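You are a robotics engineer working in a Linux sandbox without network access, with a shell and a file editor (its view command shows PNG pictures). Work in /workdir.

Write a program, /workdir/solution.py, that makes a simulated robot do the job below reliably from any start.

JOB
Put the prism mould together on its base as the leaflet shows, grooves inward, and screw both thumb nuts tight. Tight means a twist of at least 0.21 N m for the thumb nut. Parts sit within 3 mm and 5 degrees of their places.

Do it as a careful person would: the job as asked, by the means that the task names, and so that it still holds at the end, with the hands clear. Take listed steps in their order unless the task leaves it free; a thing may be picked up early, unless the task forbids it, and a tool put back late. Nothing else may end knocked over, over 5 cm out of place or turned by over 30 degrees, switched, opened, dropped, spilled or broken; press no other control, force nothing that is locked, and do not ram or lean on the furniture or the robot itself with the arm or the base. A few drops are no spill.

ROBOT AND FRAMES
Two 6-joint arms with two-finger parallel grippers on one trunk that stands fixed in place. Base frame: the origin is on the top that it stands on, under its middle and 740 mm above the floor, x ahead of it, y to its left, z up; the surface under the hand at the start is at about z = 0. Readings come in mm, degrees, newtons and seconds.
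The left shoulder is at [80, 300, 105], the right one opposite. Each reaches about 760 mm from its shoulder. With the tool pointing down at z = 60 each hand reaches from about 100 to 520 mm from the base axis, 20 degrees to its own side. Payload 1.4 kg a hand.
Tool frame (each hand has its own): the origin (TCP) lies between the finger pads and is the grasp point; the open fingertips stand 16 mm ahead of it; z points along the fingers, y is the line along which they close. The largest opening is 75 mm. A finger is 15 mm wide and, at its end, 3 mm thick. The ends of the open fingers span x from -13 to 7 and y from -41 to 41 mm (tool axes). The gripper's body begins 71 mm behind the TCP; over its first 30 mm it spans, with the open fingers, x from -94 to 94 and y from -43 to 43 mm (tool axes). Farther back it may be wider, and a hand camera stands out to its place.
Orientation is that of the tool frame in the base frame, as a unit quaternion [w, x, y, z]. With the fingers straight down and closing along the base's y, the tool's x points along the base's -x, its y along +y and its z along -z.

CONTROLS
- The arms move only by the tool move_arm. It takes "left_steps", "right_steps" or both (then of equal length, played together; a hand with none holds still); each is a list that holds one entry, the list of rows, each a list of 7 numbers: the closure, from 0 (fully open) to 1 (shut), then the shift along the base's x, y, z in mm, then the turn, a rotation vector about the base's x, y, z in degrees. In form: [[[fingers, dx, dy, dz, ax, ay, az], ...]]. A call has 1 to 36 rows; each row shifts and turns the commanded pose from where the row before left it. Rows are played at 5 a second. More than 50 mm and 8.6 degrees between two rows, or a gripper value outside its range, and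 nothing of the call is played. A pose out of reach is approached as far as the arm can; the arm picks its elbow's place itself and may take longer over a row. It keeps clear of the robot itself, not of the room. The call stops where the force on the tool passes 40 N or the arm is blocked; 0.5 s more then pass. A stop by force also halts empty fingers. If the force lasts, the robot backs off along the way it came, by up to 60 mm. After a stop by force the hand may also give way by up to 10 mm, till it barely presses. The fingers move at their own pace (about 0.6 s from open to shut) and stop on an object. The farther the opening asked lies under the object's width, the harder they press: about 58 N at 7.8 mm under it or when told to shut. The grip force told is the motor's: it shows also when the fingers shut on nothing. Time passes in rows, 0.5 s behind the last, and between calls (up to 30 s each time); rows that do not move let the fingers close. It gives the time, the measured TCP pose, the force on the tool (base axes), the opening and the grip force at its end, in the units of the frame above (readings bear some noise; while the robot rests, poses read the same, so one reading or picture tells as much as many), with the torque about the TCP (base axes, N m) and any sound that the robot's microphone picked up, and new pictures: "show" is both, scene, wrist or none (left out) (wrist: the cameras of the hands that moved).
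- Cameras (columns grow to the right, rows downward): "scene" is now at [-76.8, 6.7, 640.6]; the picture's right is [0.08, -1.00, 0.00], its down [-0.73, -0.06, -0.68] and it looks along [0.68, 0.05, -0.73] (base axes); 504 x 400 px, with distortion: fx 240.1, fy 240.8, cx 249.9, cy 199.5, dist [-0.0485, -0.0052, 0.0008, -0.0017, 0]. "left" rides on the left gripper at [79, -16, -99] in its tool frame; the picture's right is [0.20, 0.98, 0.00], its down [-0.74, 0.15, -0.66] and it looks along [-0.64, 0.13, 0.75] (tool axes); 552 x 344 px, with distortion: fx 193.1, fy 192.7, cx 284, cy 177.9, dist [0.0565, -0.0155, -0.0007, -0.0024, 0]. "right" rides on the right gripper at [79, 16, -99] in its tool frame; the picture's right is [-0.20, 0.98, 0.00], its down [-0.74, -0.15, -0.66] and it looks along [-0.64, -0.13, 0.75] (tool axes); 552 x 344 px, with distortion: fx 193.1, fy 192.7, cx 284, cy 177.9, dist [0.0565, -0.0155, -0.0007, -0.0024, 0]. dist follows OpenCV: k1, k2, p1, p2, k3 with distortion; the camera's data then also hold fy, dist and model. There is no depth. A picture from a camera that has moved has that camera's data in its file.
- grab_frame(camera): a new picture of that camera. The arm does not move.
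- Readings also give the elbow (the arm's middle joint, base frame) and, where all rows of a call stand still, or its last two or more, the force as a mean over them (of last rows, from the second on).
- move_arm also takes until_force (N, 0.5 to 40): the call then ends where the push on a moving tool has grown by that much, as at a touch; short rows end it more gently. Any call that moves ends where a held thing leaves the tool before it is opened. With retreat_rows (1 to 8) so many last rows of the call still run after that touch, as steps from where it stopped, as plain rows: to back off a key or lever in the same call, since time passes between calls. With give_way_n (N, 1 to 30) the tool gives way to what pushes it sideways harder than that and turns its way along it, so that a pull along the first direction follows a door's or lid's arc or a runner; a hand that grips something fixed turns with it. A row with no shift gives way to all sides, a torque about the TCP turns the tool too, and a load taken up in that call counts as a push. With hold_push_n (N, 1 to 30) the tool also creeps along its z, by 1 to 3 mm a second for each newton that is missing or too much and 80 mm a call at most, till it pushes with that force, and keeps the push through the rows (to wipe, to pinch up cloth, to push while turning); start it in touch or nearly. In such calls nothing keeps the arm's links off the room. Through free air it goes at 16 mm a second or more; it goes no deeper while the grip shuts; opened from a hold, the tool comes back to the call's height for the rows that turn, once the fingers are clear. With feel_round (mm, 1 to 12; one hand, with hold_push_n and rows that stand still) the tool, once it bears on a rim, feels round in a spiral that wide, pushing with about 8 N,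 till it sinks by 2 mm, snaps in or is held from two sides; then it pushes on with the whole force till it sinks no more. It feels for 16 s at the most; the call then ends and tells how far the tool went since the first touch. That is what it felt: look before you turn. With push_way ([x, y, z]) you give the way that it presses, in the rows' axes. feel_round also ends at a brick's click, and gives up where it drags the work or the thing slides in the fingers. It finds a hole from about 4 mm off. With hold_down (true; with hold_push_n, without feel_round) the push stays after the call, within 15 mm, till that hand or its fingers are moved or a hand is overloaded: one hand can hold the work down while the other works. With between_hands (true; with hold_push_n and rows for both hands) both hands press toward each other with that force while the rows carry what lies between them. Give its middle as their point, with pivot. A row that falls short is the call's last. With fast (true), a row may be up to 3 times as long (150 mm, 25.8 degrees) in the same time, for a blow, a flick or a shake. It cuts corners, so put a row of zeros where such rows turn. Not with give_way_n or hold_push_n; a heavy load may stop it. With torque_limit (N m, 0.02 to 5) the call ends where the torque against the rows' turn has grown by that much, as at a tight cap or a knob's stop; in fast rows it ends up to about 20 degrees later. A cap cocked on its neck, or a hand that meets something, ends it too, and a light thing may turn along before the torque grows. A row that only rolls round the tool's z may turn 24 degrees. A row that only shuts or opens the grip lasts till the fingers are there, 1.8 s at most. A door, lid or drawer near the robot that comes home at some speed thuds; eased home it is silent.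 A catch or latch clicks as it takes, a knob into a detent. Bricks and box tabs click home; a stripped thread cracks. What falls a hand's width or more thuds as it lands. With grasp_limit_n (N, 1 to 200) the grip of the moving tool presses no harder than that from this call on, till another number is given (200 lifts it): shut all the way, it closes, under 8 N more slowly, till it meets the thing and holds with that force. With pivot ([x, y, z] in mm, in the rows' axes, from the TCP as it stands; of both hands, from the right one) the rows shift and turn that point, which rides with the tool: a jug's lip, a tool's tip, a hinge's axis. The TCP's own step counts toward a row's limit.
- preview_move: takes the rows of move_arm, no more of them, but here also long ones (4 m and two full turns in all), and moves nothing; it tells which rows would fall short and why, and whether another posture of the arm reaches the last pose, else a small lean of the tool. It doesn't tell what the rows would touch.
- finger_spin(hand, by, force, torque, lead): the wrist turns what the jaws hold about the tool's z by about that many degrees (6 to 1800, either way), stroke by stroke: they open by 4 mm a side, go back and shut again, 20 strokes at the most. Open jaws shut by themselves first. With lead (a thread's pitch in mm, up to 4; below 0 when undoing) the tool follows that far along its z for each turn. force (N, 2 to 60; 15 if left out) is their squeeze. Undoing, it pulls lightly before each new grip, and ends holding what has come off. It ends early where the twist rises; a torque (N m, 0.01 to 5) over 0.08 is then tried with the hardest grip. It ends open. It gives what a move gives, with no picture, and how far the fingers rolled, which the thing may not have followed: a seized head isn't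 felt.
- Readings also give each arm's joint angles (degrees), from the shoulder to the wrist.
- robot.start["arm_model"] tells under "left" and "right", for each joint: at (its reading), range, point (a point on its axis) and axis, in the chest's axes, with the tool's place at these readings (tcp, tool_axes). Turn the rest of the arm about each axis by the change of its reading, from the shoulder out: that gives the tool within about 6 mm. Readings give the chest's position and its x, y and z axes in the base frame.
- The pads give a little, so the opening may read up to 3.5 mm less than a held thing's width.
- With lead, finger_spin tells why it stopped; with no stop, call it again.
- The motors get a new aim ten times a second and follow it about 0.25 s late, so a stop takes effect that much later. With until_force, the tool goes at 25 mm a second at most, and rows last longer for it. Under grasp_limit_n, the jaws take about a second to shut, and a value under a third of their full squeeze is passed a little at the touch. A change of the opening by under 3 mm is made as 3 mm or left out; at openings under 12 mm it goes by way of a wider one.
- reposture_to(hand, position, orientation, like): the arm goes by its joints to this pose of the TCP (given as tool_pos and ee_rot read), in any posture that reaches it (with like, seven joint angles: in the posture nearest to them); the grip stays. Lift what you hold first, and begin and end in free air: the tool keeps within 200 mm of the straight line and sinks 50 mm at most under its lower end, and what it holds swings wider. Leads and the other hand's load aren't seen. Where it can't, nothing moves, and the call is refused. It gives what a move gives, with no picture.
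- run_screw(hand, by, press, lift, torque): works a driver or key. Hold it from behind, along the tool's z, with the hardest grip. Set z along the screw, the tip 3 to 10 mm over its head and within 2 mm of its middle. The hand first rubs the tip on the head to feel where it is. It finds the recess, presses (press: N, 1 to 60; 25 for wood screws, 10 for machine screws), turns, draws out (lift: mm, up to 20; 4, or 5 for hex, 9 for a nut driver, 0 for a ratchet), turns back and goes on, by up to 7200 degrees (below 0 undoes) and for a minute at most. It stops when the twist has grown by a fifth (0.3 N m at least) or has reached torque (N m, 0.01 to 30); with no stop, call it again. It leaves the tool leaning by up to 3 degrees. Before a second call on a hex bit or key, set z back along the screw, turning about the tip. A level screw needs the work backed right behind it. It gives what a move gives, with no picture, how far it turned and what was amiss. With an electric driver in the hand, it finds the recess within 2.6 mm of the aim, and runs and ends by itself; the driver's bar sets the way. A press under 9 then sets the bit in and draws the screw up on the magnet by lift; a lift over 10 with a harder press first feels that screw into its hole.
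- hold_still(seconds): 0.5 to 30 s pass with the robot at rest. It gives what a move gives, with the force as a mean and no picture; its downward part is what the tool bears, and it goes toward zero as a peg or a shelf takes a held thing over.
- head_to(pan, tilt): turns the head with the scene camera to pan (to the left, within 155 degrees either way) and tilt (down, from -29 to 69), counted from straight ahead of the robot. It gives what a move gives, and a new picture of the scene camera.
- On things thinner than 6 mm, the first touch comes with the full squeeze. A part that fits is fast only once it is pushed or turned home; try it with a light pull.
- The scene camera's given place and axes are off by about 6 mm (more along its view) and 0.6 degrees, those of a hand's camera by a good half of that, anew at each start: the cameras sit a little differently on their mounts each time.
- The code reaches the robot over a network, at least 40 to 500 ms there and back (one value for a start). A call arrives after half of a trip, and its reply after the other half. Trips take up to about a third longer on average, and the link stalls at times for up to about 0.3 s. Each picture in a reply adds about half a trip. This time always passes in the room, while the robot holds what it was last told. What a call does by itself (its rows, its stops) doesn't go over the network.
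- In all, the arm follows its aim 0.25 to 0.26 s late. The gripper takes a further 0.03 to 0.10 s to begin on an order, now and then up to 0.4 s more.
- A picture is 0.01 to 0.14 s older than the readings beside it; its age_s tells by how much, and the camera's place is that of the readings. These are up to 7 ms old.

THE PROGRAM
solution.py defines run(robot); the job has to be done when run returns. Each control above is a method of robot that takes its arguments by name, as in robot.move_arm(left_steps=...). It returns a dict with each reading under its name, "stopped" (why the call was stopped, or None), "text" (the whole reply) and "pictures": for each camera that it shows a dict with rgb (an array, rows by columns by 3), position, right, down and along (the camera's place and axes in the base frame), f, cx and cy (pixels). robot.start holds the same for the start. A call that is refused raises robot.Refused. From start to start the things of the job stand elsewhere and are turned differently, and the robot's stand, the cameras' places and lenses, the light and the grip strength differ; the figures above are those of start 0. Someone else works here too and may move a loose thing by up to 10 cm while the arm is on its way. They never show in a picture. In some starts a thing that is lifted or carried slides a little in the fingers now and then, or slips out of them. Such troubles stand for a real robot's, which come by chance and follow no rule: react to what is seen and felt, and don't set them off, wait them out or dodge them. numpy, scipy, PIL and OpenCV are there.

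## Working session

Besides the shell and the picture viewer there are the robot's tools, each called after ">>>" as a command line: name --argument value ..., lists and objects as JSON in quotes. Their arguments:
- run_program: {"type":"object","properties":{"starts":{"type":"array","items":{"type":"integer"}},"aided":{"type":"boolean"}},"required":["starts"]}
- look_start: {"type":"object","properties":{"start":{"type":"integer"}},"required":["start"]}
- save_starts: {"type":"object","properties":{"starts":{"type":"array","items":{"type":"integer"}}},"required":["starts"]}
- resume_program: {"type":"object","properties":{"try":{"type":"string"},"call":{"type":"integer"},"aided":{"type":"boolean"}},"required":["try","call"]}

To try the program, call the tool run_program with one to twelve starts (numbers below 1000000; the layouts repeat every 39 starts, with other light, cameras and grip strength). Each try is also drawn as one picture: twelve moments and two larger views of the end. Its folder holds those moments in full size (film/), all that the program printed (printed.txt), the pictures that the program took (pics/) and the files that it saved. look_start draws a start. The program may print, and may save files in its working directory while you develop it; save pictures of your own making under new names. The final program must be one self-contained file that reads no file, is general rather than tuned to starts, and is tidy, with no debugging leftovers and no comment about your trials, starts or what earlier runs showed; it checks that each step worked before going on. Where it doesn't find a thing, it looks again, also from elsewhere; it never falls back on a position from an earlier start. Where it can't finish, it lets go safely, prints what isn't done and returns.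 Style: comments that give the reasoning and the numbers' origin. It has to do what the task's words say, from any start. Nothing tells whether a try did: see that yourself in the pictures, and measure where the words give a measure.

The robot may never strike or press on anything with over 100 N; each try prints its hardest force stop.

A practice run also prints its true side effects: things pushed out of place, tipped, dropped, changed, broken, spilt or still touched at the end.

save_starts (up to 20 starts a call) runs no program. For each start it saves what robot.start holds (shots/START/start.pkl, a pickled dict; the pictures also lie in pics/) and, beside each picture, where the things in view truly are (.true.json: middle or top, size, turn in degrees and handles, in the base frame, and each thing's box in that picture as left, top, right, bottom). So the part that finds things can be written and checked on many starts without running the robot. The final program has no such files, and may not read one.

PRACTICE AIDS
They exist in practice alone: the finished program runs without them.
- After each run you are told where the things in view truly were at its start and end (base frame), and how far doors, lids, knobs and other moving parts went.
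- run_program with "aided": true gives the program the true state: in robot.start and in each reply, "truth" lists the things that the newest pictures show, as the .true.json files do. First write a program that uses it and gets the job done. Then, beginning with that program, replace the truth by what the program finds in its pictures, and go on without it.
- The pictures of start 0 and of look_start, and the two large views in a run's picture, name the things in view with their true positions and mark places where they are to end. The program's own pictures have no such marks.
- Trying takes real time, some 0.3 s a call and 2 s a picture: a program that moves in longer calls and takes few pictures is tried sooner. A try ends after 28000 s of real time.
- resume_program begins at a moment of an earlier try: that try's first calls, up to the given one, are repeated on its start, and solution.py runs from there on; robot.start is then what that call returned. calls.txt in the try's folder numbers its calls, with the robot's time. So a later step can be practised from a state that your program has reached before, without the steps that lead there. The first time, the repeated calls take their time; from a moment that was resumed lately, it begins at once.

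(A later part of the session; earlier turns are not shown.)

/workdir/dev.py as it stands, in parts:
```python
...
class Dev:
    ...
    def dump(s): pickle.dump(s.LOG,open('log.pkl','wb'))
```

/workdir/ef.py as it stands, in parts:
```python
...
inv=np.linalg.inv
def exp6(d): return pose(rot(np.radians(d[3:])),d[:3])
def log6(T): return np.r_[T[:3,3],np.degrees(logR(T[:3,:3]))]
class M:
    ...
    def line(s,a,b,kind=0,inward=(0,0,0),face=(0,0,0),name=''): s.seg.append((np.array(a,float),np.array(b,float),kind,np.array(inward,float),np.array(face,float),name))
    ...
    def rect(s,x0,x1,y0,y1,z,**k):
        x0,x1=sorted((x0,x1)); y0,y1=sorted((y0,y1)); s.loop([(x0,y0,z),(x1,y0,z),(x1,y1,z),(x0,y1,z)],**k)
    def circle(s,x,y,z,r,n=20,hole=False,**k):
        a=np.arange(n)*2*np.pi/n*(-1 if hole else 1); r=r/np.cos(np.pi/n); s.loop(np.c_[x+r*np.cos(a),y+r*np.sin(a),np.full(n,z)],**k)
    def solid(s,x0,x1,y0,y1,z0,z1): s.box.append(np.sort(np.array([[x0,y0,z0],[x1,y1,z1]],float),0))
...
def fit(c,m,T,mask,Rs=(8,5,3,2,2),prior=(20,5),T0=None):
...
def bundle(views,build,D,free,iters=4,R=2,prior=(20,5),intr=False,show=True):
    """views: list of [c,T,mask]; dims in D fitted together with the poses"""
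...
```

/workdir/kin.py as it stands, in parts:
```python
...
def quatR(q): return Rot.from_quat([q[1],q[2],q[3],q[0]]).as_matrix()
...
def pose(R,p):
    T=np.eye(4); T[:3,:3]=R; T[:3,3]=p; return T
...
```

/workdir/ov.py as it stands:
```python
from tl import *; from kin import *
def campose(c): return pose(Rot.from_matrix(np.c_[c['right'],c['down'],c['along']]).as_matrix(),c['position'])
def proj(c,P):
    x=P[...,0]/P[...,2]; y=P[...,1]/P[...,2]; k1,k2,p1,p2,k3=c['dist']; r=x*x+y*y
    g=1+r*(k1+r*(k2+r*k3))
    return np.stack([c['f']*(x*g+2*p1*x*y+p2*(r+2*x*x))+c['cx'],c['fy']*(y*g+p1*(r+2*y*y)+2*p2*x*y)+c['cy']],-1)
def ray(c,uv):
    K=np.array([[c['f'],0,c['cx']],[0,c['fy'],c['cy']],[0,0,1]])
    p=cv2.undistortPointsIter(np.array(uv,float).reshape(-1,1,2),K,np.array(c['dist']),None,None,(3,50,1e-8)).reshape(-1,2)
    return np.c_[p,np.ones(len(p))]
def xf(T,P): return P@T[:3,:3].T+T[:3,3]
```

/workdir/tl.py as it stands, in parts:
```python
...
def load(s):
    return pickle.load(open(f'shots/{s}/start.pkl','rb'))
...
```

View /workdir/v/a.png

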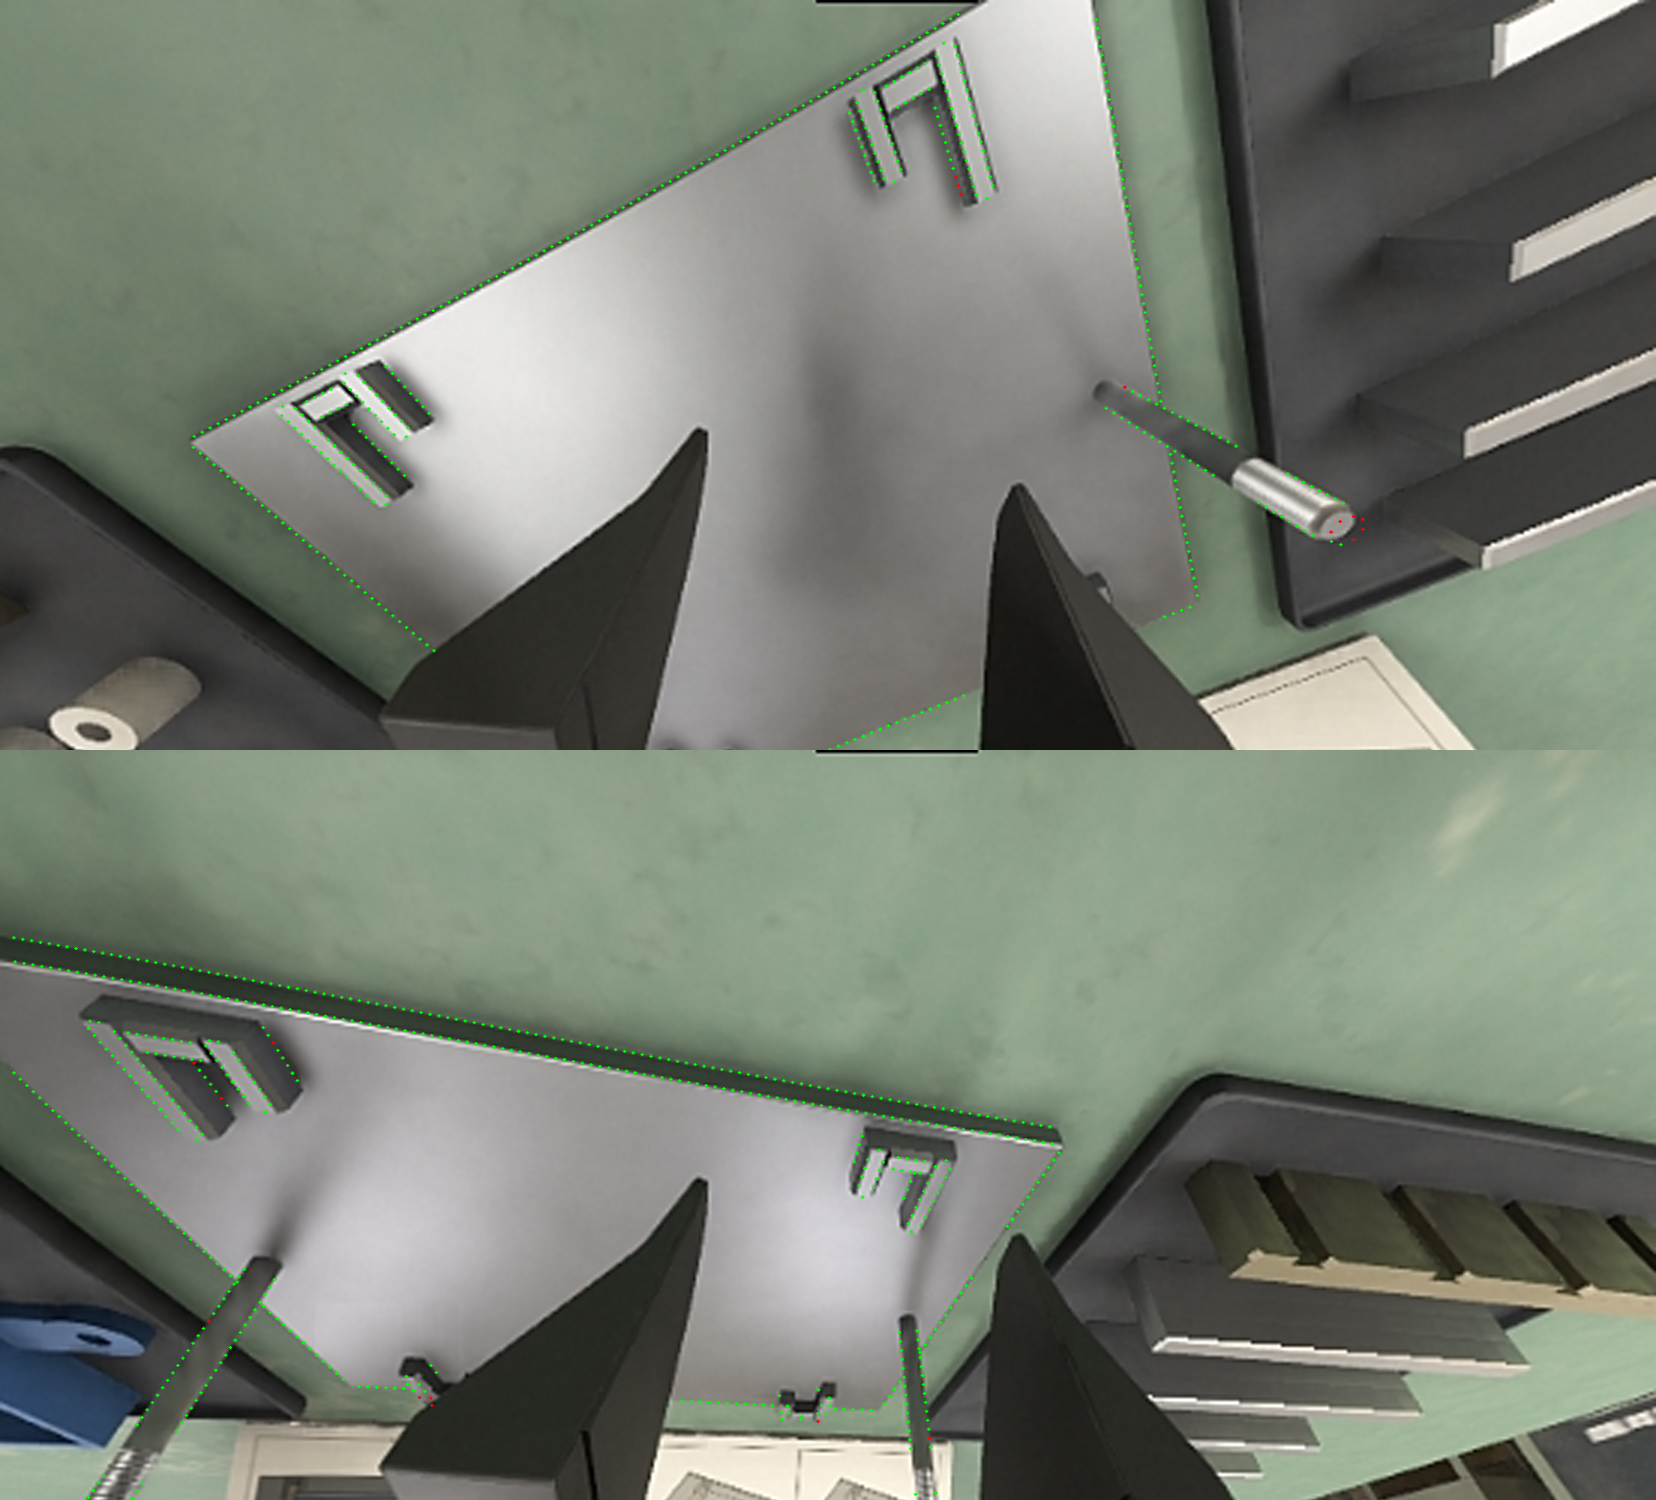

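```bash
cd /workdir; cat > mods.py <<'EOF'
from ef import *
def base(D):
    m=M(); t=8; m.rect(-D['lx'],D['lx'],-D['ly'],D['ly'],t,kind=2,name='plate'); m.solid(-107.5,107.5,-135,135,0,t)
    for x,y,f in (((-1,-1),(1,-1),(0,-1,0)),((1,-1),(1,1),(1,0,0)),((1,1),(-1,1),(0,1,0)),((-1,1),(-1,-1),(-1,0,0))):
        m.line((x[0]*107.5,x[1]*135,D['zb']),(y[0]*107.5,y[1]*135,D['zb']),0,face=np.array(f,float),name='bottom')
    for g in (1,-1):
        m.cyl+=[(0,D['sy']*g,10,70,D['sr'],'stud'),(0,D['sy']*g,82,100,D['tr'],'thread')]; m.solid(-2,2,116*g,120*g,8,101)
        m.circle(0,D['sy']*g,D['sz'],D['tipr'],8,name='tip')
        for e in (1,-1):
            m.rect(e*D['xe'],e*D['xi'],g*D['i0'],g*D['i1'],D['fz'],kind=1,name='inner'); m.solid(e*103.5,e*84,g*73,g*79,8,17.9)
            m.rect(e*D['xe'],e*D['xo'],g*D['o0'],g*D['o1'],D['fz'],kind=1,name='outer'); m.solid(e*103.5,e*70.5,g*93,g*99.5,8,17.9)
            m.rect(e*D['s0'],e*D['s1'],g*79.5,g*93,D['fz'],kind=1,name='stop',skip=(0,2)); m.solid(e*103,e*96,g*79,g*93,8,17.9)
    return m
DB=dict(lx=107.3,ly=134.8,zb=0,sy=118,sr=4,tr=3.85,sz=102,tipr=3,xe=103.3,xi=83.7,xo=70.1,i0=73.55,i1=78.15,o0=94,o1=98.55,s0=101.7,s1=97,fz=18)
EOF
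cat > t4.py <<'EOF'
from mods import *
import copy
from scipy.optimize import least_squares
V,res,mask=pickle.load(open('v/basefit2.pkl','rb'))
res=[T@pose(np.eye(3),[0,0,-2]) for T in res]
idx=list(range(17))+[-4,-3,-2,-1]
views=[[dict(V[i]['pictures']['left']),res[i],mask] for i in idx]
D1,SS=bundle(views,base,DB,[k for k in DB if k not in('sy',)],5,intr=True)
for r in V: c=r['pictures']['left']; c['cx']-=.5; c['cy']-=.5
views=[[dict(V[i]['pictures']['left']),res[i],mask] for i in idx]
D1,SS=bundle(views,base,DB,[k for k in DB if k not in('sy',)],5)
m=base(D1); F=[fit(V[i]['pictures']['left'],m,res[i],mask,(3,2,2)) for i in range(len(V))]
pickle.dump((V,[f[0] for f in F],[f[1]['cov'] for f in F],mask),open('v/basefit3.pkl','wb'))
EOF
python3 t4.py
cat > t5.py <<'EOF'
from mods import *
from scipy.optimize import least_squares
V,res,cov,mask=pickle.load(open('v/basefit3.pkl','rb'))
K=Kin(load(0),'left')
V=V[:-4]
Q=[K.ik(pose(quatR(r['left_ee_rot']),r['left_tool_pos']),np.array(r['left_joint angles'])[J]) for r in V]
Q=[(q+np.array(r['left_joint angles'])[J])/2 for q,r in zip(Q,V)]
Mt=np.mean([inv(pose(quatR(r['left_ee_rot']),r['left_tool_pos']))@campose(r['pictures']['left']) for r in V],0); Mt[:3,:3]=Rot.from_matrix(Mt[:3,:3]).as_matrix()
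print(np.sqrt(np.diag(cov[0])),np.sqrt(np.diag(cov[20])))
def grav(q):
    T,Jm=K.fk(q,True); Jm=Jm[:3]*180/np.pi
    return Jm[2]/300
def run(name,use):
    def f(x,pr=True):
        B=pose(rot([0,0,np.radians(-1+x[2])]),[336+x[0],44+x[1],0]); out=[]
        for i,(q,T) in enumerate(zip(Q,res)):
            qq=q+x[3:9]
            if 'g' in use: qq=qq+x[15:21]*grav(q)
            if 's' in use: qq=qq+x[21:27]*(q-Q[17])/50
            if 't' in use:
                Tq,Jm=K.fk(q,True); tau=Jm[:3].T@np.array(V[i]['left_mean force'] if 'left_mean force' in V[i] else V[i]['left_force'])*180/np.pi/1000+Jm[3:].T@np.array(V[i]['left_torque'])
                qq=qq+x[27:33]*tau
            C=K.fk(qq)@exp6(x[9:15])@Mt
            e=log6(inv(C)@B@inv(T))
            out.append(e)
        out=np.array(out)
        if not pr: return out
        return np.r_[(out/[.4,.4,.4,.12,.12,.12]).ravel(),x[:3]/.4,x[3:9]/3,x[9:12]/4,x[12:15]/.4,x[15:]/2]
    x=least_squares(f,np.zeros(33)).x; e=f(x,False)
    print(name,'rms',e[:17].std(0),e[17:].std(0),'\n  base',x[:3],'off',x[3:9],'mount',x[9:15],'\n  g',x[15:21],'s',x[21:27],'t',x[27:])
    return e
run('off','');run('g','g');run('s','s');e=run('gs','gs');run('t','t');e2=run('gst','gst')
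print(np.c_[e,e2][:24])
EOF
python3 t5.py
```

```text
{'lx': '107.14±0.04', 'ly': '134.66±0.05', 'zb': '0.48±0.10', 'sr': '3.94±0.01', 'tr': '3.83±0.01', 'sz': '100.42±0.15', 'tipr': '2.95±0.02', 'xe': '103.08±0.04', 'xi': '83.50±0.05', 'xo': '69.98±0.04', 'i0': '73.50±0.03', 'i1': '78.07±0.03', 'o0': '93.91±0.03', 'o1': '98.46±0.03', 's0': '101.52±0.04', 's1': '96.82±0.04', 'fz': '17.98±0.04'}
[np.float64(193.02504332646765), np.float64(193.02510206979338), np.float64(283.613602868026), np.float64(177.05335736968064)] [0.21 0.13 0.07 0.28]
bottom n481 w0.88 r-0.10±0.25 | inner n774 w0.85 r0.00±0.21 | outer n1321 w0.80 r0.00±0.20 | plate n4022 w0.85 r-0.03±0.21 | stop n389 w0.78 r0.00±0.20 | stud n991 w0.82 r-0.03±0.35 | thread n291 w0.86 r0.05±0.32 | tip n143 w0.88 r0.00±0.25
{'lx': '107.22±0.03', 'ly': '134.76±0.04', 'zb': '0.37±0.09', 'sr': '3.95±0.01', 'tr': '3.83±0.01', 'sz': '100.71±0.06', 'tipr': '2.95±0.02', 'xe': '103.15±0.04', 'xi': '83.56±0.04', 'xo': '70.04±0.04', 'i0': '73.55±0.03', 'i1': '78.12±0.03', 'o0': '93.96±0.03', 'o1': '98.52±0.03', 's0': '101.59±0.03', 's1': '96.89±0.03', 'fz': '18.01±0.04'}
bottom n481 w0.89 r-0.07±0.20 | inner n774 w0.85 r0.00±0.21 | outer n1321 w0.80 r0.00±0.20 | plate n4018 w0.85 r-0.03±0.21 | stop n390 w0.78 r0.00±0.21 | stud n989 w0.82 r-0.04±0.36 | thread n294 w0.87 r0.06±0.31 | tip n143 w0.87 r0.00±0.25
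[0.22 0.12 0.06 0.04 0.05 0.02] [0.14 0.11 0.05 0.04 0.03 0.02]
off rms [1.13 1.45 1.31 0.36 0.23 0.37] [0.52 0.7  0.77 0.06 0.11 0.1 ] 
  base [-6.7   5.97  1.13] off [-0.34  1.    0.1   2.71  3.56  2.04] mount [ 2.08 -2.23 -5.24  0.02 -0.4  -0.02] 
  g [0. 0. 0. 0. 0. 0.] s [0. 0. 0. 0. 0. 0.] t [0. 0. 0. 0. 0. 0.]
g rms [0.95 1.06 1.02 0.35 0.24 0.39] [0.53 0.73 0.76 0.07 0.11 0.1 ] 
  base [-3.88  3.28  1.51] off [-0.14  4.49 -4.87  3.26  3.7   2.59] mount [ 3.17 -0.78 -3.57  0.08 -0.1  -0.04] 
  g [ 0.    2.17 -4.09  1.98 -0.66  0.54] s [0. 0. 0. 0. 0. 0.] t [0. 0. 0. 0. 0. 0.]
s rms [0.87 0.74 1.02 0.38 0.34 0.31] [0.52 0.69 0.75 0.06 0.11 0.1 ] 
  base [-2.77  2.34  1.08] off [-0.24  2.44 -2.32  3.56  3.8   2.07] mount [ 3.07 -2.02 -4.79  0.21 -0.22 -0.02] 
  g [ 0. -0. -0. -0. -0. -0.] s [-2.15 -0.5   1.41  1.83 -0.52 -0.27] t [0. 0. 0. 0. 0. 0.]
gs rms [0.7  0.7  1.02 0.34 0.33 0.29] [0.55 0.69 0.71 0.07 0.12 0.1 ] 
  base [-2.44  2.04  1.05] off [-0.33  5.01 -5.75  4.24  3.68  1.93] mount [ 4.96 -2.29 -1.47  0.12  0.14 -0.02] 
  g [-0.    2.23 -3.51 -1.05 -3.57  0.18] s [-2.06  1.29  1.39  2.7   0.74 -0.28] t [0. 0. 0. 0. 0. 0.]
t rms [0.88 1.27 1.31 0.3  0.22 0.31] [0.63 0.72 0.8  0.07 0.11 0.1 ] 
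  base [-6.47  5.77  1.09] off [-0.36  1.09 -0.15  2.83  3.63  1.98] mount [ 2.52 -2.28 -4.75  0.05 -0.32 -0.02] 
  g [ 0.  0.  0. -0. -0. -0.] s [ 0.  0. -0. -0.  0.  0.] t [ 0.15  0.01 -0.15  0.02  0.34 -0.67]
gst rms [0.42 0.61 1.01 0.28 0.33 0.25] [0.62 0.68 0.72 0.07 0.11 0.1 ] 
  base [-2.42  2.03  1.01] off [-0.34  5.   -5.9   4.27  3.68  1.87] mount [ 5.56 -2.3  -1.15  0.1   0.3  -0.02] 
  g [-0.    2.23 -3.63 -1.53 -4.78 -0.31] s [-1.99  1.35  1.34  2.86  1.42 -0.23] t [ 0.11  0.01 -0.07 -0.08  0.35 -0.62]
[[-0.71  1.44  2.    0.03 -0.33 -0.33 -0.48  1.11  1.69  0.17 -0.41 -0.18]
 [ 0.94 -0.46 -1.02  0.5   0.17  0.1   0.63 -0.33 -0.96  0.42  0.15  0.03]
 [-0.01 -0.13 -0.93 -0.16  0.08 -0.15  0.33 -0.36 -1.12 -0.03  0.13 -0.05]
 [ 0.19  0.56  0.38 -0.22 -0.1  -0.44  0.21  0.32  0.22 -0.07 -0.02 -0.41]
 [ 0.63 -0.4   0.07  0.47 -0.14 -0.2   0.44 -0.04  0.36  0.29 -0.12 -0.24]
 [ 0.49 -0.62 -0.4   0.31 -0.54  0.58  0.22 -0.3  -0.1   0.14 -0.54  0.49]
 [ 0.66 -0.18 -0.51  0.32 -0.07  0.33  0.09  0.04 -0.71  0.26 -0.12  0.18]
 [ 0.21 -0.42 -0.45  0.14  0.23  0.2  -0.11 -0.29 -0.83  0.14  0.18  0.14]
 [-1.05  0.33 -1.83  0.24  0.38 -0.15 -0.16  0.08 -1.5   0.24  0.43  0.1 ]
 [-0.19  0.93 -1.72  0.32  0.57  0.15  0.11  0.54 -2.08  0.43  0.51  0.27]
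 [ 0.74 -0.61  0.32  0.08 -0.52  0.19  0.44 -0.42  0.43  0.04 -0.55  0.1 ]
 [-0.24 -0.55  1.52  0.02 -0.66  0.23 -0.12 -0.55  1.51  0.04 -0.7   0.22]
 [-1.57 -1.41  0.98 -0.88 -0.39 -0.45 -0.96 -1.78  0.94 -0.74 -0.31 -0.3 ]
 [ 0.16 -1.33 -0.3  -0.17 -0.34 -0.27 -0.27 -1.09 -0.1  -0.25 -0.31 -0.37]
 [ 0.03 -0.18  0.69 -0.37  0.04 -0.47  0.55 -0.55  0.42 -0.22  0.04 -0.31]
 [-1.05 -0.08 -0.19 -0.33 -0.17 -0.18 -0.52 -0.2   0.08 -0.28 -0.04 -0.1 ]
 [-0.72  0.02 -1.08 -0.15 -0.09  0.   -0.32 -0.22 -1.08 -0.06 -0.03  0.1 ]
 [-0.69 -0.28 -0.59 -0.11 -0.07  0.04 -0.35 -0.54 -0.68 -0.01 -0.03  0.12]
 [-0.36 -0.02 -0.47 -0.06 -0.01  0.07 -0.43 -0.03 -0.51 -0.06 -0.02  0.06]
 [ 0.32  0.93  0.39 -0.03  0.12 -0.08 -0.1   1.26  0.63 -0.17  0.13 -0.22]
 [ 0.67  1.03  1.    0.1   0.28 -0.06  0.38  1.34  1.27 -0.02  0.3  -0.17]
 [ 1.33  0.73  1.45  0.12  0.3   0.02  0.84  1.01  1.51 -0.    0.24 -0.1 ]
 [ 0.49  0.37  0.89  0.05  0.27 -0.04  0.31  0.27  0.61  0.07  0.19 -0.05]
 [ 0.01 -0.35 -0.08  0.01  0.06  0.14  0.24 -0.58 -0.33  0.1   0.04  0.23]]
```

```bash
cd /workdir; cat > t6.py <<'EOF'
from mods import *
V,res,cov,mask=pickle.load(open('v/basefit3.pkl','rb'))
L=pickle.load(open('runs/005_start0/log.pkl','rb'))
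cmd={r['t']:q for t,h,T,q,r in L}
K=Kin(load(0),'left'); V=V[:-4]
Mt=np.mean([inv(pose(quatR(r['left_ee_rot']),r['left_tool_pos']))@campose(r['pictures']['left']) for r in V],0); Mt[:3,:3]=Rot.from_matrix(Mt[:3,:3]).as_matrix()
B=pose(rot([0,0,np.radians(-1)]),[336,44,0])
for r,T in zip(V,res):
    q=np.array(r['left_joint angles'])[J]
    qt=K.ik(B@inv(T)@inv(exp6(np.array([3,-2,-4,0,0,0.]))@Mt),q)
    qc=K.ik(campose(r['pictures']['left'])@inv(Mt),q)
    print(q,'true-read',qt-q,'read-cmd',q-cmd[r['t']],'cam',qc-q)
EOF
python3 t6.py
```

```text
[39.1 29.3 70.5 79.5 89.1 38.4] true-read [-0.39  3.26 -4.01  4.    3.62  0.92] read-cmd [-0.08 -1.11  1.18 -0.76 -0.9  -0.78] cam [-0.02  0.03 -0.02  0.03  0.05  0.07]
[39.  22.9 90.6 67.9 89.2 38.7] true-read [-0.22  3.11 -3.08  3.94  3.6   1.04] read-cmd [ 0.01  1.44 -0.89  0.86 -0.8  -0.29] cam [ 0.01  0.1  -0.08  0.03 -0.05  0.03]
[36.6 28.9 87.5 71.  85.2 36.6] true-read [ 0.07  3.13 -3.82  3.94  4.13  1.35] read-cmd [ 0.23 -1.09  1.33 -0.92  1.11  0.65] cam [ 0.02  0.04 -0.14  0.13 -0.   -0.05]
[42.6 32.6 76.8 79.9 88.3  3.9] true-read [-0.58  3.12 -4.02  4.06  3.62  1.28] read-cmd [-0.49 -1.1   0.93 -0.51 -1.17  0.86] cam [-0.04  0.04 -0.1  -0.01 -0.01 -0.07]
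[ 45.3  31.7  78.1  71.7  89.4 -13.4] true-read [-0.7   3.21 -3.63  4.24  3.37  1.1 ] read-cmd [-0.29  1.68 -0.92  0.74 -0.6   1.01] cam [-0.04  0.06 -0.2   0.03 -0.12 -0.1 ]
[41.8 31.3 78.8 71.3 89.4 20.4] true-read [-0.12  3.22 -3.73  4.06  3.58  0.53] read-cmd [ 0.48  1.71 -0.87  0.57 -0.6  -0.92] cam [-0.02 -0.   -0.08  0.01 -0.02 -0.04]
[37.7 25.4 87.3 68.8 89.4 66.4] true-read [ 0.01  3.29 -3.53  3.9   3.79  0.74] read-cmd [ 0.3   1.75 -1.12  0.88 -0.6  -1.  ] cam [ 0.09  0.11 -0.14  0.04  0.04  0.05]
[36.  18.7 96.1 66.2 89.4 94.6] true-read [ 0.08  3.34 -3.14  3.76  3.94  0.86] read-cmd [ 0.41  1.26 -0.84  0.59 -0.61 -0.99] cam [ 0.08  0.19 -0.18  0.17  0.05  0.12]
[35.  24.6 85.3 65.8 98.2 65.2] true-read [ 0.19  3.21 -3.69  4.04  3.6   1.53] read-cmd [ 0.37 -1.41  1.41  0.03 -0.83  0.92] cam [ 0.06  0.1  -0.15  0.07  0.03  0.06]
[33.3 30.9 79.4 61.9 96.2 33.7] true-read [ 0.21  3.29 -4.2   4.58  3.75  1.64] read-cmd [ 0.33 -1.44  1.52  0.54  0.77  1.13] cam [-0.01 -0.01 -0.    0.   -0.    0.03]
[ 51.   -4.  119.8  55.6 100.4  49.6] true-read [-1.24  2.74 -1.15  2.    3.39 -0.2 ] read-cmd [-0.41  0.97 -1.04  0.97 -1.28 -0.84] cam [-0.    0.04 -0.08  0.05  0.01 -0.02]
[ 55.9 -16.2 137.2  42.3 113.3  51.9] true-read [-2.21  3.01 -0.34  0.21  2.78 -1.34] read-cmd [-0.31  0.53 -0.89  1.47 -1.26 -0.4 ] cam [-0.01  0.06 -0.05 -0.04  0.05 -0.02]
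[ 41.    8.2 108.6  62.8  91.2  41.3] true-read [-0.2   2.84 -2.2   2.14  4.22  1.05] read-cmd [ 0.5  -0.93  1.31 -0.77  1.2   0.8 ] cam [ 0.03  0.03 -0.06  0.04 -0.   -0.03]
[ 35.5   8.  108.9  63.2  90.8  74.3] true-read [ 0.14  3.08 -2.26  2.66  4.19  0.95] read-cmd [ 0.34  0.92 -0.75 -0.06  0.8  -0.85] cam [ 0.05  0.11 -0.14  0.13  0.01  0.11]
[ 44.2  12.6 103.1  64.2  90.6  45.4] true-read [-0.65  2.71 -2.3   2.85  4.16  1.12] read-cmd [-0.29 -0.83  1.01 -0.28  0.6   0.91] cam [ 0.04 -0.   -0.1   0.06  0.06  0.02]
[39.8 26.7 83.5 69.3 90.7 40.1] true-read [-0.04  3.   -3.56  3.57  3.96  1.22] read-cmd [ 0.38 -1.09  1.11 -0.52  0.7   0.68] cam [-0.03  0.02 -0.1   0.06 -0.02 -0.02]
[39.5 27.4 82.4 70.  90.7 39.6] true-read [ 0.    3.02 -3.68  3.84  3.93  1.23] read-cmd [ 0.49 -1.2   1.23 -0.22  0.7   0.59] cam [-0.01 -0.05 -0.04 -0.03 -0.01  0.06]
[39.1 28.1 81.1 70.4 90.7 39.3] true-read [ 0.02  3.14 -3.7   3.89  3.92  1.18] read-cmd [ 0.5  -1.32  1.17 -0.24  0.7   0.7 ] cam [ 0.    0.08 -0.04 -0.01 -0.01 -0.02]
[39.1 28.2 81.  70.4 90.7 39.3] true-read [-0.02  3.07 -3.67  3.92  3.92  1.16] read-cmd [ 0.09 -0.4  -0.17  0.18  0.7   0.29] cam [ 0.05 -0.01 -0.05  0.02 -0.02  0.02]
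[39.4 28.2 81.4 70.4 90.7 39.4] true-read [-0.33  3.08 -3.68  3.92  3.89  1.04] read-cmd [-0.02  0.41 -0.99  0.58  0.7  -0.02] cam [-0.04 -0.02 -0.07 -0.01 -0.03 -0.01]
[39.5 28.1 82.5 70.3 90.6 39.4] true-read [-0.41  3.2  -3.63  3.96  4.    1.07] read-cmd [-0.34  1.11 -1.07  0.87  0.6  -0.44] cam [ 0.01  0.07 -0.08  0.06  0.05  0.05]
[39.9 28.1 83.5 70.  90.6 39.7] true-read [-0.53  3.19 -3.46  3.91  4.    0.92] read-cmd [-0.37  1.9  -1.23  0.94  0.6  -0.57] cam [-0.05  0.06 -0.08  0.1   0.04 -0.03]
[39.8 28.1 83.6 70.  90.6 39.6] true-read [-0.36  3.14 -3.5   3.86  4.    1.1 ] read-cmd [-0.04  1.11  0.03  0.57  0.6  -0.24] cam [-0.02  0.03 -0.08  0.1   0.04  0.03]
[39.5 28.1 83.4 70.  90.6 39.6] true-read [-0.08  3.14 -3.58  3.85  3.97  1.06] read-cmd [0.08 0.31 1.01 0.18 0.6  0.18] cam [ 0.05  0.06 -0.18  0.06  0.06 -0.03]
[39.4 28.1 83.3 70.  90.6 39.5] true-read [ 0.03  3.15 -3.64  3.88  4.    1.21] read-cmd [ 0.49  0.97 -0.06  0.5   0.6   0.59] cam [-0.   -0.04 -0.07  0.05  0.04 -0.01]
[38.8 28.  83.3 70.  90.6 39. ] true-read [ 0.06  3.21 -3.59  3.85  3.98  1.28] read-cmd [ 0.41  1.51 -1.01  0.8   0.6   0.61] cam [ 0.01  0.1  -0.16  0.01  0.04  0.02]
[38.9 28.  83.3 70.  90.6 39. ] true-read [-0.11  3.13 -3.48  3.78  3.94  1.14] read-cmd [-0.01  0.87 -0.06  0.5   0.6   0.09] cam [ 0.    0.05 -0.09  0.04  0.03  0.02]
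[39.2 28.  83.3 70.  90.6 39.1] true-read [-0.41  3.12 -3.51  3.78  3.94  1.04] read-cmd [-0.22  0.21  0.91  0.18  0.6  -0.32] cam [-0.07  0.1  -0.11  0.05  0.01 -0.03]
[39.5 28.  82.4 70.  90.6 39.3] true-read [-0.51  3.18 -3.69  3.86  3.95  0.95] read-cmd [-0.42 -0.45  1.01 -0.15  0.6  -0.62] cam [-0.07  0.05 -0.05 -0.02  0.   -0.06]
[40.  28.1 81.4 70.3 90.6 39.8] true-read [-0.5   3.06 -3.68  3.87  3.94  0.93] read-cmd [-0.42 -1.03  1.04 -0.2   0.6  -0.62] cam [-0.07 -0.   -0.07 -0.03 -0.01 -0.08]
[39.9 28.1 81.3 70.3 90.6 39.7] true-read [-0.34  3.07 -3.65  3.89  3.94  1.09] read-cmd [-0.02 -0.35 -0.09  0.15  0.6  -0.22] cam [-0.06 -0.01 -0.12  0.06 -0.   -0.  ]
[39.6 28.1 81.3 70.3 90.6 39.7] true-read [-0.04  3.07 -3.62  3.87  3.94  1.09] read-cmd [ 0.18  0.31 -1.09  0.48  0.6   0.28] cam [ 0.05  0.01 -0.11  0.01  0.01 -0.03]
[39.6 28.  81.3 70.5 90.6 39.7] true-read [-0.06  3.14 -3.56  3.78  3.91  1.05] read-cmd [ 0.18  0.32 -0.22 -0.3   0.6   0.28] cam [-0.04  0.1  -0.11  0.07 -0.01 -0.08]
[39.6 28.  81.3 71.5 90.6 39.6] true-read [-0.07  3.13 -3.59  3.66  3.92  1.17] read-cmd [ 0.18  0.41  0.67 -0.28  0.6   0.18] cam [-0.02  0.06 -0.18  0.08 -0.01  0.03]
[39.6 28.  81.3 71.4 90.6 39.6] true-read [-0.08  3.15 -3.64  3.9   3.9   1.17] read-cmd [ 0.18  0.32 -0.22  0.6   0.6   0.18] cam [-0.03  0.08 -0.18  0.1  -0.01  0.03]
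[39.6 28.  81.3 70.7 90.6 39.7] true-read [-0.1   3.14 -3.61  4.07  3.9   1.06] read-cmd [ 0.18  0.21 -1.09  0.88  0.6   0.28] cam [-0.04  0.1  -0.1   0.06 -0.02 -0.07]
[39.6 28.1 82.  69.9 90.6 39.7] true-read [-0.09  3.07 -3.58  4.07  3.91  1.08] read-cmd [ 0.18  0.19 -1.23  1.05  0.6   0.28] cam [-0.04  0.01 -0.07  0.1  -0.02 -0.05]
[39.6 28.1 82.8 68.9 90.6 39.7] true-read [-0.12  3.06 -3.65  4.11  3.89  1.06] read-cmd [ 0.18  0.05 -1.25  1.01  0.6   0.28] cam [-0.07  0.06 -0.18  0.11 -0.02 -0.09]
[39.5 28.1 82.8 69.1 90.6 39.6] true-read [-0.04  3.03 -3.54  3.79  3.87  1.14] read-cmd [ 0.08  0.19 -0.43  0.25  0.6   0.18] cam [ 0.02  0.02 -0.16  0.04 -0.03  0.01]
[39.6 28.  82.8 69.5 90.6 39.7] true-read [-0.15  3.15 -3.59  3.71  3.86  1.03] read-cmd [ 0.18  0.21  0.41 -0.32  0.6   0.28] cam [-0.01  0.04 -0.09  0.06 -0.05 -0.04]
```

```bash
cd /workdir; cat > t7.py <<'EOF'
from mods import *
from scipy.optimize import least_squares
V,res,cov,mask=pickle.load(open('v/basefit3.pkl','rb'))
L=pickle.load(open('runs/005_start0/log.pkl','rb'))
cmd={r['t']:q for t,h,T,q,r in L}
K=Kin(load(0),'left'); V=V[:-4]
Mt=np.mean([inv(pose(quatR(r['left_ee_rot']),r['left_tool_pos']))@campose(r['pictures']['left']) for r in V],0); Mt[:3,:3]=Rot.from_matrix(Mt[:3,:3]).as_matrix()
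B=pose(rot([0,0,np.radians(-1)]),[336,44,0])
for r,T in list(zip(V,res))[:17]:
    q=np.array(r['left_joint angles'])[J]
    Tt=B@inv(T)@inv(exp6(np.array([3,-2,-4,0,0,0.]))@Mt); Tr=K.fk(q)
    Z=pose(rot([0,0,np.radians(q[0])]),[0,0,0])
    print(q,'dp',Tt[:3,3]-Tr[:3,3],'w',log6(Tt@inv(Tr))[3:],'arm',Z[:3,:3]@(Tt[:3,3]-Tr[:3,3]),Z[:3,:3]@log6(Tt@inv(Tr))[3:])
Q=[K.ik(campose(r['pictures']['left'])@inv(Mt),np.array(r['left_joint angles'])[J]) for r in V]
DQ=[np.array(r['left_joint angles'])[J]-cmd[r['t']] for r in V]
def grav(q):
    T,Jm=K.fk(q,True); return Jm[2]*180/np.pi/300
def run(use):
    def f(x,pr=True):
        B=pose(rot([0,0,np.radians(-1+x[2])]),[336+x[0],44+x[1],0]); out=[]
        for i,(q,T) in enumerate(zip(Q,res)):
            qq=q+x[3:9]+x[27:33]*DQ[i]
            if 'g' in use: qq=qq+x[15:21]*grav(q)
            if 's' in use: qq=qq+x[21:27]*(q-Q[17])/50
            F=K.fk(qq)
            if 'w' in use: F=pose(np.eye(3),x[33:36])@F
            if 'r' in use: F=pose(np.eye(3),[60,300,0])@exp6(np.r_[0,0,0,x[36:39]])@pose(np.eye(3),[-60,-300,0])@F
            if 'R' in use: F[:3,:3]=rot(np.radians(x[36:39]))@F[:3,:3]
            out.append(log6(inv(F@exp6(x[9:15])@Mt)@B@inv(T)))
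        out=np.array(out)
        if not pr: return out
        return np.r_[(out/[.3,.3,.3,.1,.1,.1]).ravel(),x[:3]/.4,x[3:9]/3,x[9:12]/4,x[12:15]/(3 if 'm' in use else .4),x[15:33]/2,x[33:36]/20,x[36:39]/3]
    x=least_squares(f,np.zeros(39)).x; e=f(x,False)
    print(use,'rms',e[:17].std(0),e[17:].std(0),'\n  base',x[:3],'off',x[3:9],'mount',x[9:15],'\n  g',x[15:21],'s',x[21:27],'t',x[27:33],'w',x[33:])
for u in ('','w','wg','wr','wR','wm','wsg','wsgrm'): run(u)
EOF
python3 t7.py
```

```text
[39.1 29.3 70.5 79.5 89.1 38.4] dp [ 7.56  9.96 -3.88] w [4.86 0.23 1.25] arm [-0.41 12.49 -3.88] [3.63 3.25 1.25]
[39.  22.9 90.6 67.9 89.2 38.7] dp [ 4.67 10.51 -4.29] w [5.32 0.78 1.05] arm [-2.99 11.11 -4.29] [3.65 3.95 1.05]
[36.6 28.9 87.5 71.  85.2 36.6] dp [ 6.5   8.47 -2.8 ] w [5.43 0.11 0.61] arm [ 0.17 10.67 -2.8 ] [4.3  3.32 0.61]
[42.6 32.6 76.8 79.9 88.3  3.9] dp [8.53 9.67 0.55] w [ 4.93 -0.23  1.16] arm [-0.27 12.89  0.55] [3.78 3.17 1.16]
[ 45.3  31.7  78.1  71.7  89.4 -13.4] dp [ 6.93 11.94 -1.71] w [5.1  0.26 1.6 ] arm [-3.61 13.32 -1.71] [3.41 3.81 1.6 ]
[41.8 31.3 78.8 71.3 89.4 20.4] dp [ 5.78  9.29 -3.19] w [5.04 0.23 0.45] arm [-1.89 10.78 -3.19] [3.6  3.53 0.45]
[37.7 25.4 87.3 68.8 89.4 66.4] dp [ 5.61  9.3  -6.28] w [5.25 0.54 0.52] arm [-1.25 10.79 -6.28] [3.82 3.64 0.52]
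[36.  18.7 96.1 66.2 89.4 94.6] dp [ 4.97 10.06 -8.35] w [5.53 0.83 0.57] arm [-1.9  11.06 -8.35] [3.99 3.92 0.57]
[35.  24.6 85.3 65.8 98.2 65.2] dp [ 4.61  7.73 -4.7 ] w [4.79 0.67 1.47] arm [-0.66  8.98 -4.7 ] [3.54 3.29 1.47]
[33.3 30.9 79.4 61.9 96.2 33.7] dp [ 3.22  8.03 -3.63] w [4.87 0.91 1.79] arm [-1.72  8.48 -3.63] [3.57 3.44 1.79]
[ 51.   -4.  119.8  55.6 100.4  49.6] dp [ 9.21 13.43 -6.12] w [ 4.96 -0.3   1.45] arm [-4.65 15.61 -6.12] [3.35 3.67 1.45]
[ 55.9 -16.2 137.2  42.3 113.3  51.9] dp [11.26 14.21 -7.62] w [ 4.54 -0.46  1.76] arm [-5.45 17.29 -7.62] [2.93 3.5  1.76]
[ 41.    8.2 108.6  62.8  91.2  41.3] dp [ 9.2   8.85 -4.64] w [ 4.98 -0.72  1.17] arm [ 1.14 12.71 -4.64] [4.24 2.72 1.17]
[ 35.5   8.  108.9  63.2  90.8  74.3] dp [ 5.87  9.86 -7.2 ] w [5.43 0.33 0.68] arm [-0.95 11.44 -7.2 ] [4.23 3.43 0.68]
[ 44.2  12.6 103.1  64.2  90.6  45.4] dp [ 9.53 11.51 -4.42] w [ 5.24 -0.59  1.66] arm [-1.19 14.89 -4.42] [4.17 3.23 1.66]
[39.8 26.7 83.5 69.3 90.7 40.1] dp [ 7.46  8.27 -3.57] w [ 4.94 -0.29  1.19] arm [ 0.44 11.13 -3.57] [3.98 2.94 1.19]
[39.5 27.4 82.4 70.  90.7 39.6] dp [ 6.59  8.48 -3.09] w [ 5.04 -0.11  1.13] arm [-0.31 10.73 -3.09] [3.96 3.12 1.13]
 rms [0.54 1.03 0.76 0.16 0.1  0.13] [0.21 0.3  0.31 0.06 0.08 0.08] 
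  base [-7.43  6.68  1.01] off [-0.49  0.45  0.65  2.46  3.76  1.81] mount [ 2.48 -3.67 -4.54  0.11 -0.12 -0.  ] 
  g [ 0.  0. -0. -0. -0.  0.] s [-0.  0. -0.  0. -0. -0.] t [ 0.65  0.09 -0.01  0.28  0.18  0.32] w [0. 0. 0. 0. 0. 0.]
w rms [0.4  0.36 0.38 0.13 0.1  0.11] [0.18 0.29 0.31 0.06 0.09 0.09] 
  base [-0.01  0.    0.02] off [ 0.45 -0.46  1.02  3.1   3.69  1.75] mount [ 2.64 -2.84 -4.85  0.13 -0.23 -0.01] 
  g [-0.  0.  0. -0.  0. -0.] s [ 0.  0. -0. -0. -0.  0.] t [0.57 0.09 0.02 0.3  0.24 0.32] w [14.79 -5.59 -4.65  0.    0.    0.  ]
wg rms [0.35 0.32 0.41 0.11 0.1  0.09] [0.16 0.29 0.3  0.04 0.08 0.08] 
  base [-0.01  0.    0.02] off [ 0.38 -0.69  1.14  3.56  3.87  1.69] mount [ 3.45 -3.34 -3.38  0.27 -0.03 -0.  ] 
  g [ 0.   -0.08  0.35 -2.07 -0.65 -0.53] s [ 0.  0.  0. -0. -0. -0.] t [ 0.56  0.08 -0.    0.22  0.24  0.32] w [15.02 -6.2  -4.45  0.    0.    0.  ]
wr rms [0.38 0.37 0.38 0.14 0.09 0.1 ] [0.17 0.3  0.31 0.05 0.08 0.08] 
  base [-0.01  0.    0.02] off [ 0.19 -0.56  0.87  3.17  3.23  1.67] mount [ 2.62 -2.82 -4.56  0.13 -0.22 -0.01] 
  g [-0. -0.  0. -0.  0.  0.] s [ 0. -0. -0. -0. -0.  0.] t [0.58 0.08 0.02 0.29 0.23 0.32] w [15.31 -3.99 -4.5   0.48 -0.18 -0.2 ]
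wR rms [0.37 0.33 0.41 0.14 0.09 0.1 ] [0.17 0.29 0.31 0.06 0.09 0.08] 
  base [-0.01  0.    0.03] off [ 0.41 -0.54  0.97  2.95  3.21  1.73] mount [ 2.63 -2.76 -4.32  0.13 -0.22 -0.01] 
  g [-0. -0.  0.  0.  0.  0.] s [-0.  0.  0. -0.  0. -0.] t [0.58 0.09 0.02 0.29 0.23 0.32] w [14.88 -4.18 -4.69  0.56 -0.12 -0.04]
wm rms [0.4  0.36 0.38 0.13 0.1  0.11] [0.18 0.29 0.31 0.06 0.09 0.09] 
  base [-0.01  0.    0.02] off [ 0.45 -0.46  1.01  3.11  3.69  1.53] mount [ 2.62 -3.02 -4.85  0.13 -0.24 -0.23] 
  g [ 0. -0. -0.  0. -0.  0.] s [-0.  0. -0.  0. -0.  0.] t [0.57 0.09 0.02 0.3  0.24 0.32] w [14.8  -5.59 -4.65  0.    0.    0.  ]
wsg rms [0.36 0.3  0.41 0.11 0.09 0.09] [0.15 0.29 0.3  0.04 0.08 0.07] 
  base [-0.01  0.    0.02] off [0.31 0.15 0.77 3.4  3.91 1.63] mount [ 3.43 -3.64 -2.34  0.3  -0.15 -0.  ] 
  g [ 0.    0.65 -0.45 -1.7   0.4  -0.63] s [ 0.07  0.46 -0.07  0.03 -0.71 -0.06] t [ 0.56  0.08 -0.    0.22  0.24  0.31] w [15.15 -6.59 -2.51  0.    0.    0.  ]
wsgrm rms [0.36 0.31 0.4  0.1  0.09 0.09] [0.15 0.3  0.3  0.04 0.08 0.07] 
  base [-0.01  0.    0.02] off [0.16 0.82 0.66 3.45 3.78 1.61] mount [ 3.34 -3.66 -2.02  0.32 -0.19 -0.02] 
  g [-0.    0.57 -0.48 -1.67  0.17 -0.68] s [-0.07  0.46 -0.05  0.08 -0.95 -0.03] t [0.56 0.08 0.   0.23 0.25 0.31] w [16.29 -6.93 -2.63 -0.36 -0.61 -0.16]
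```

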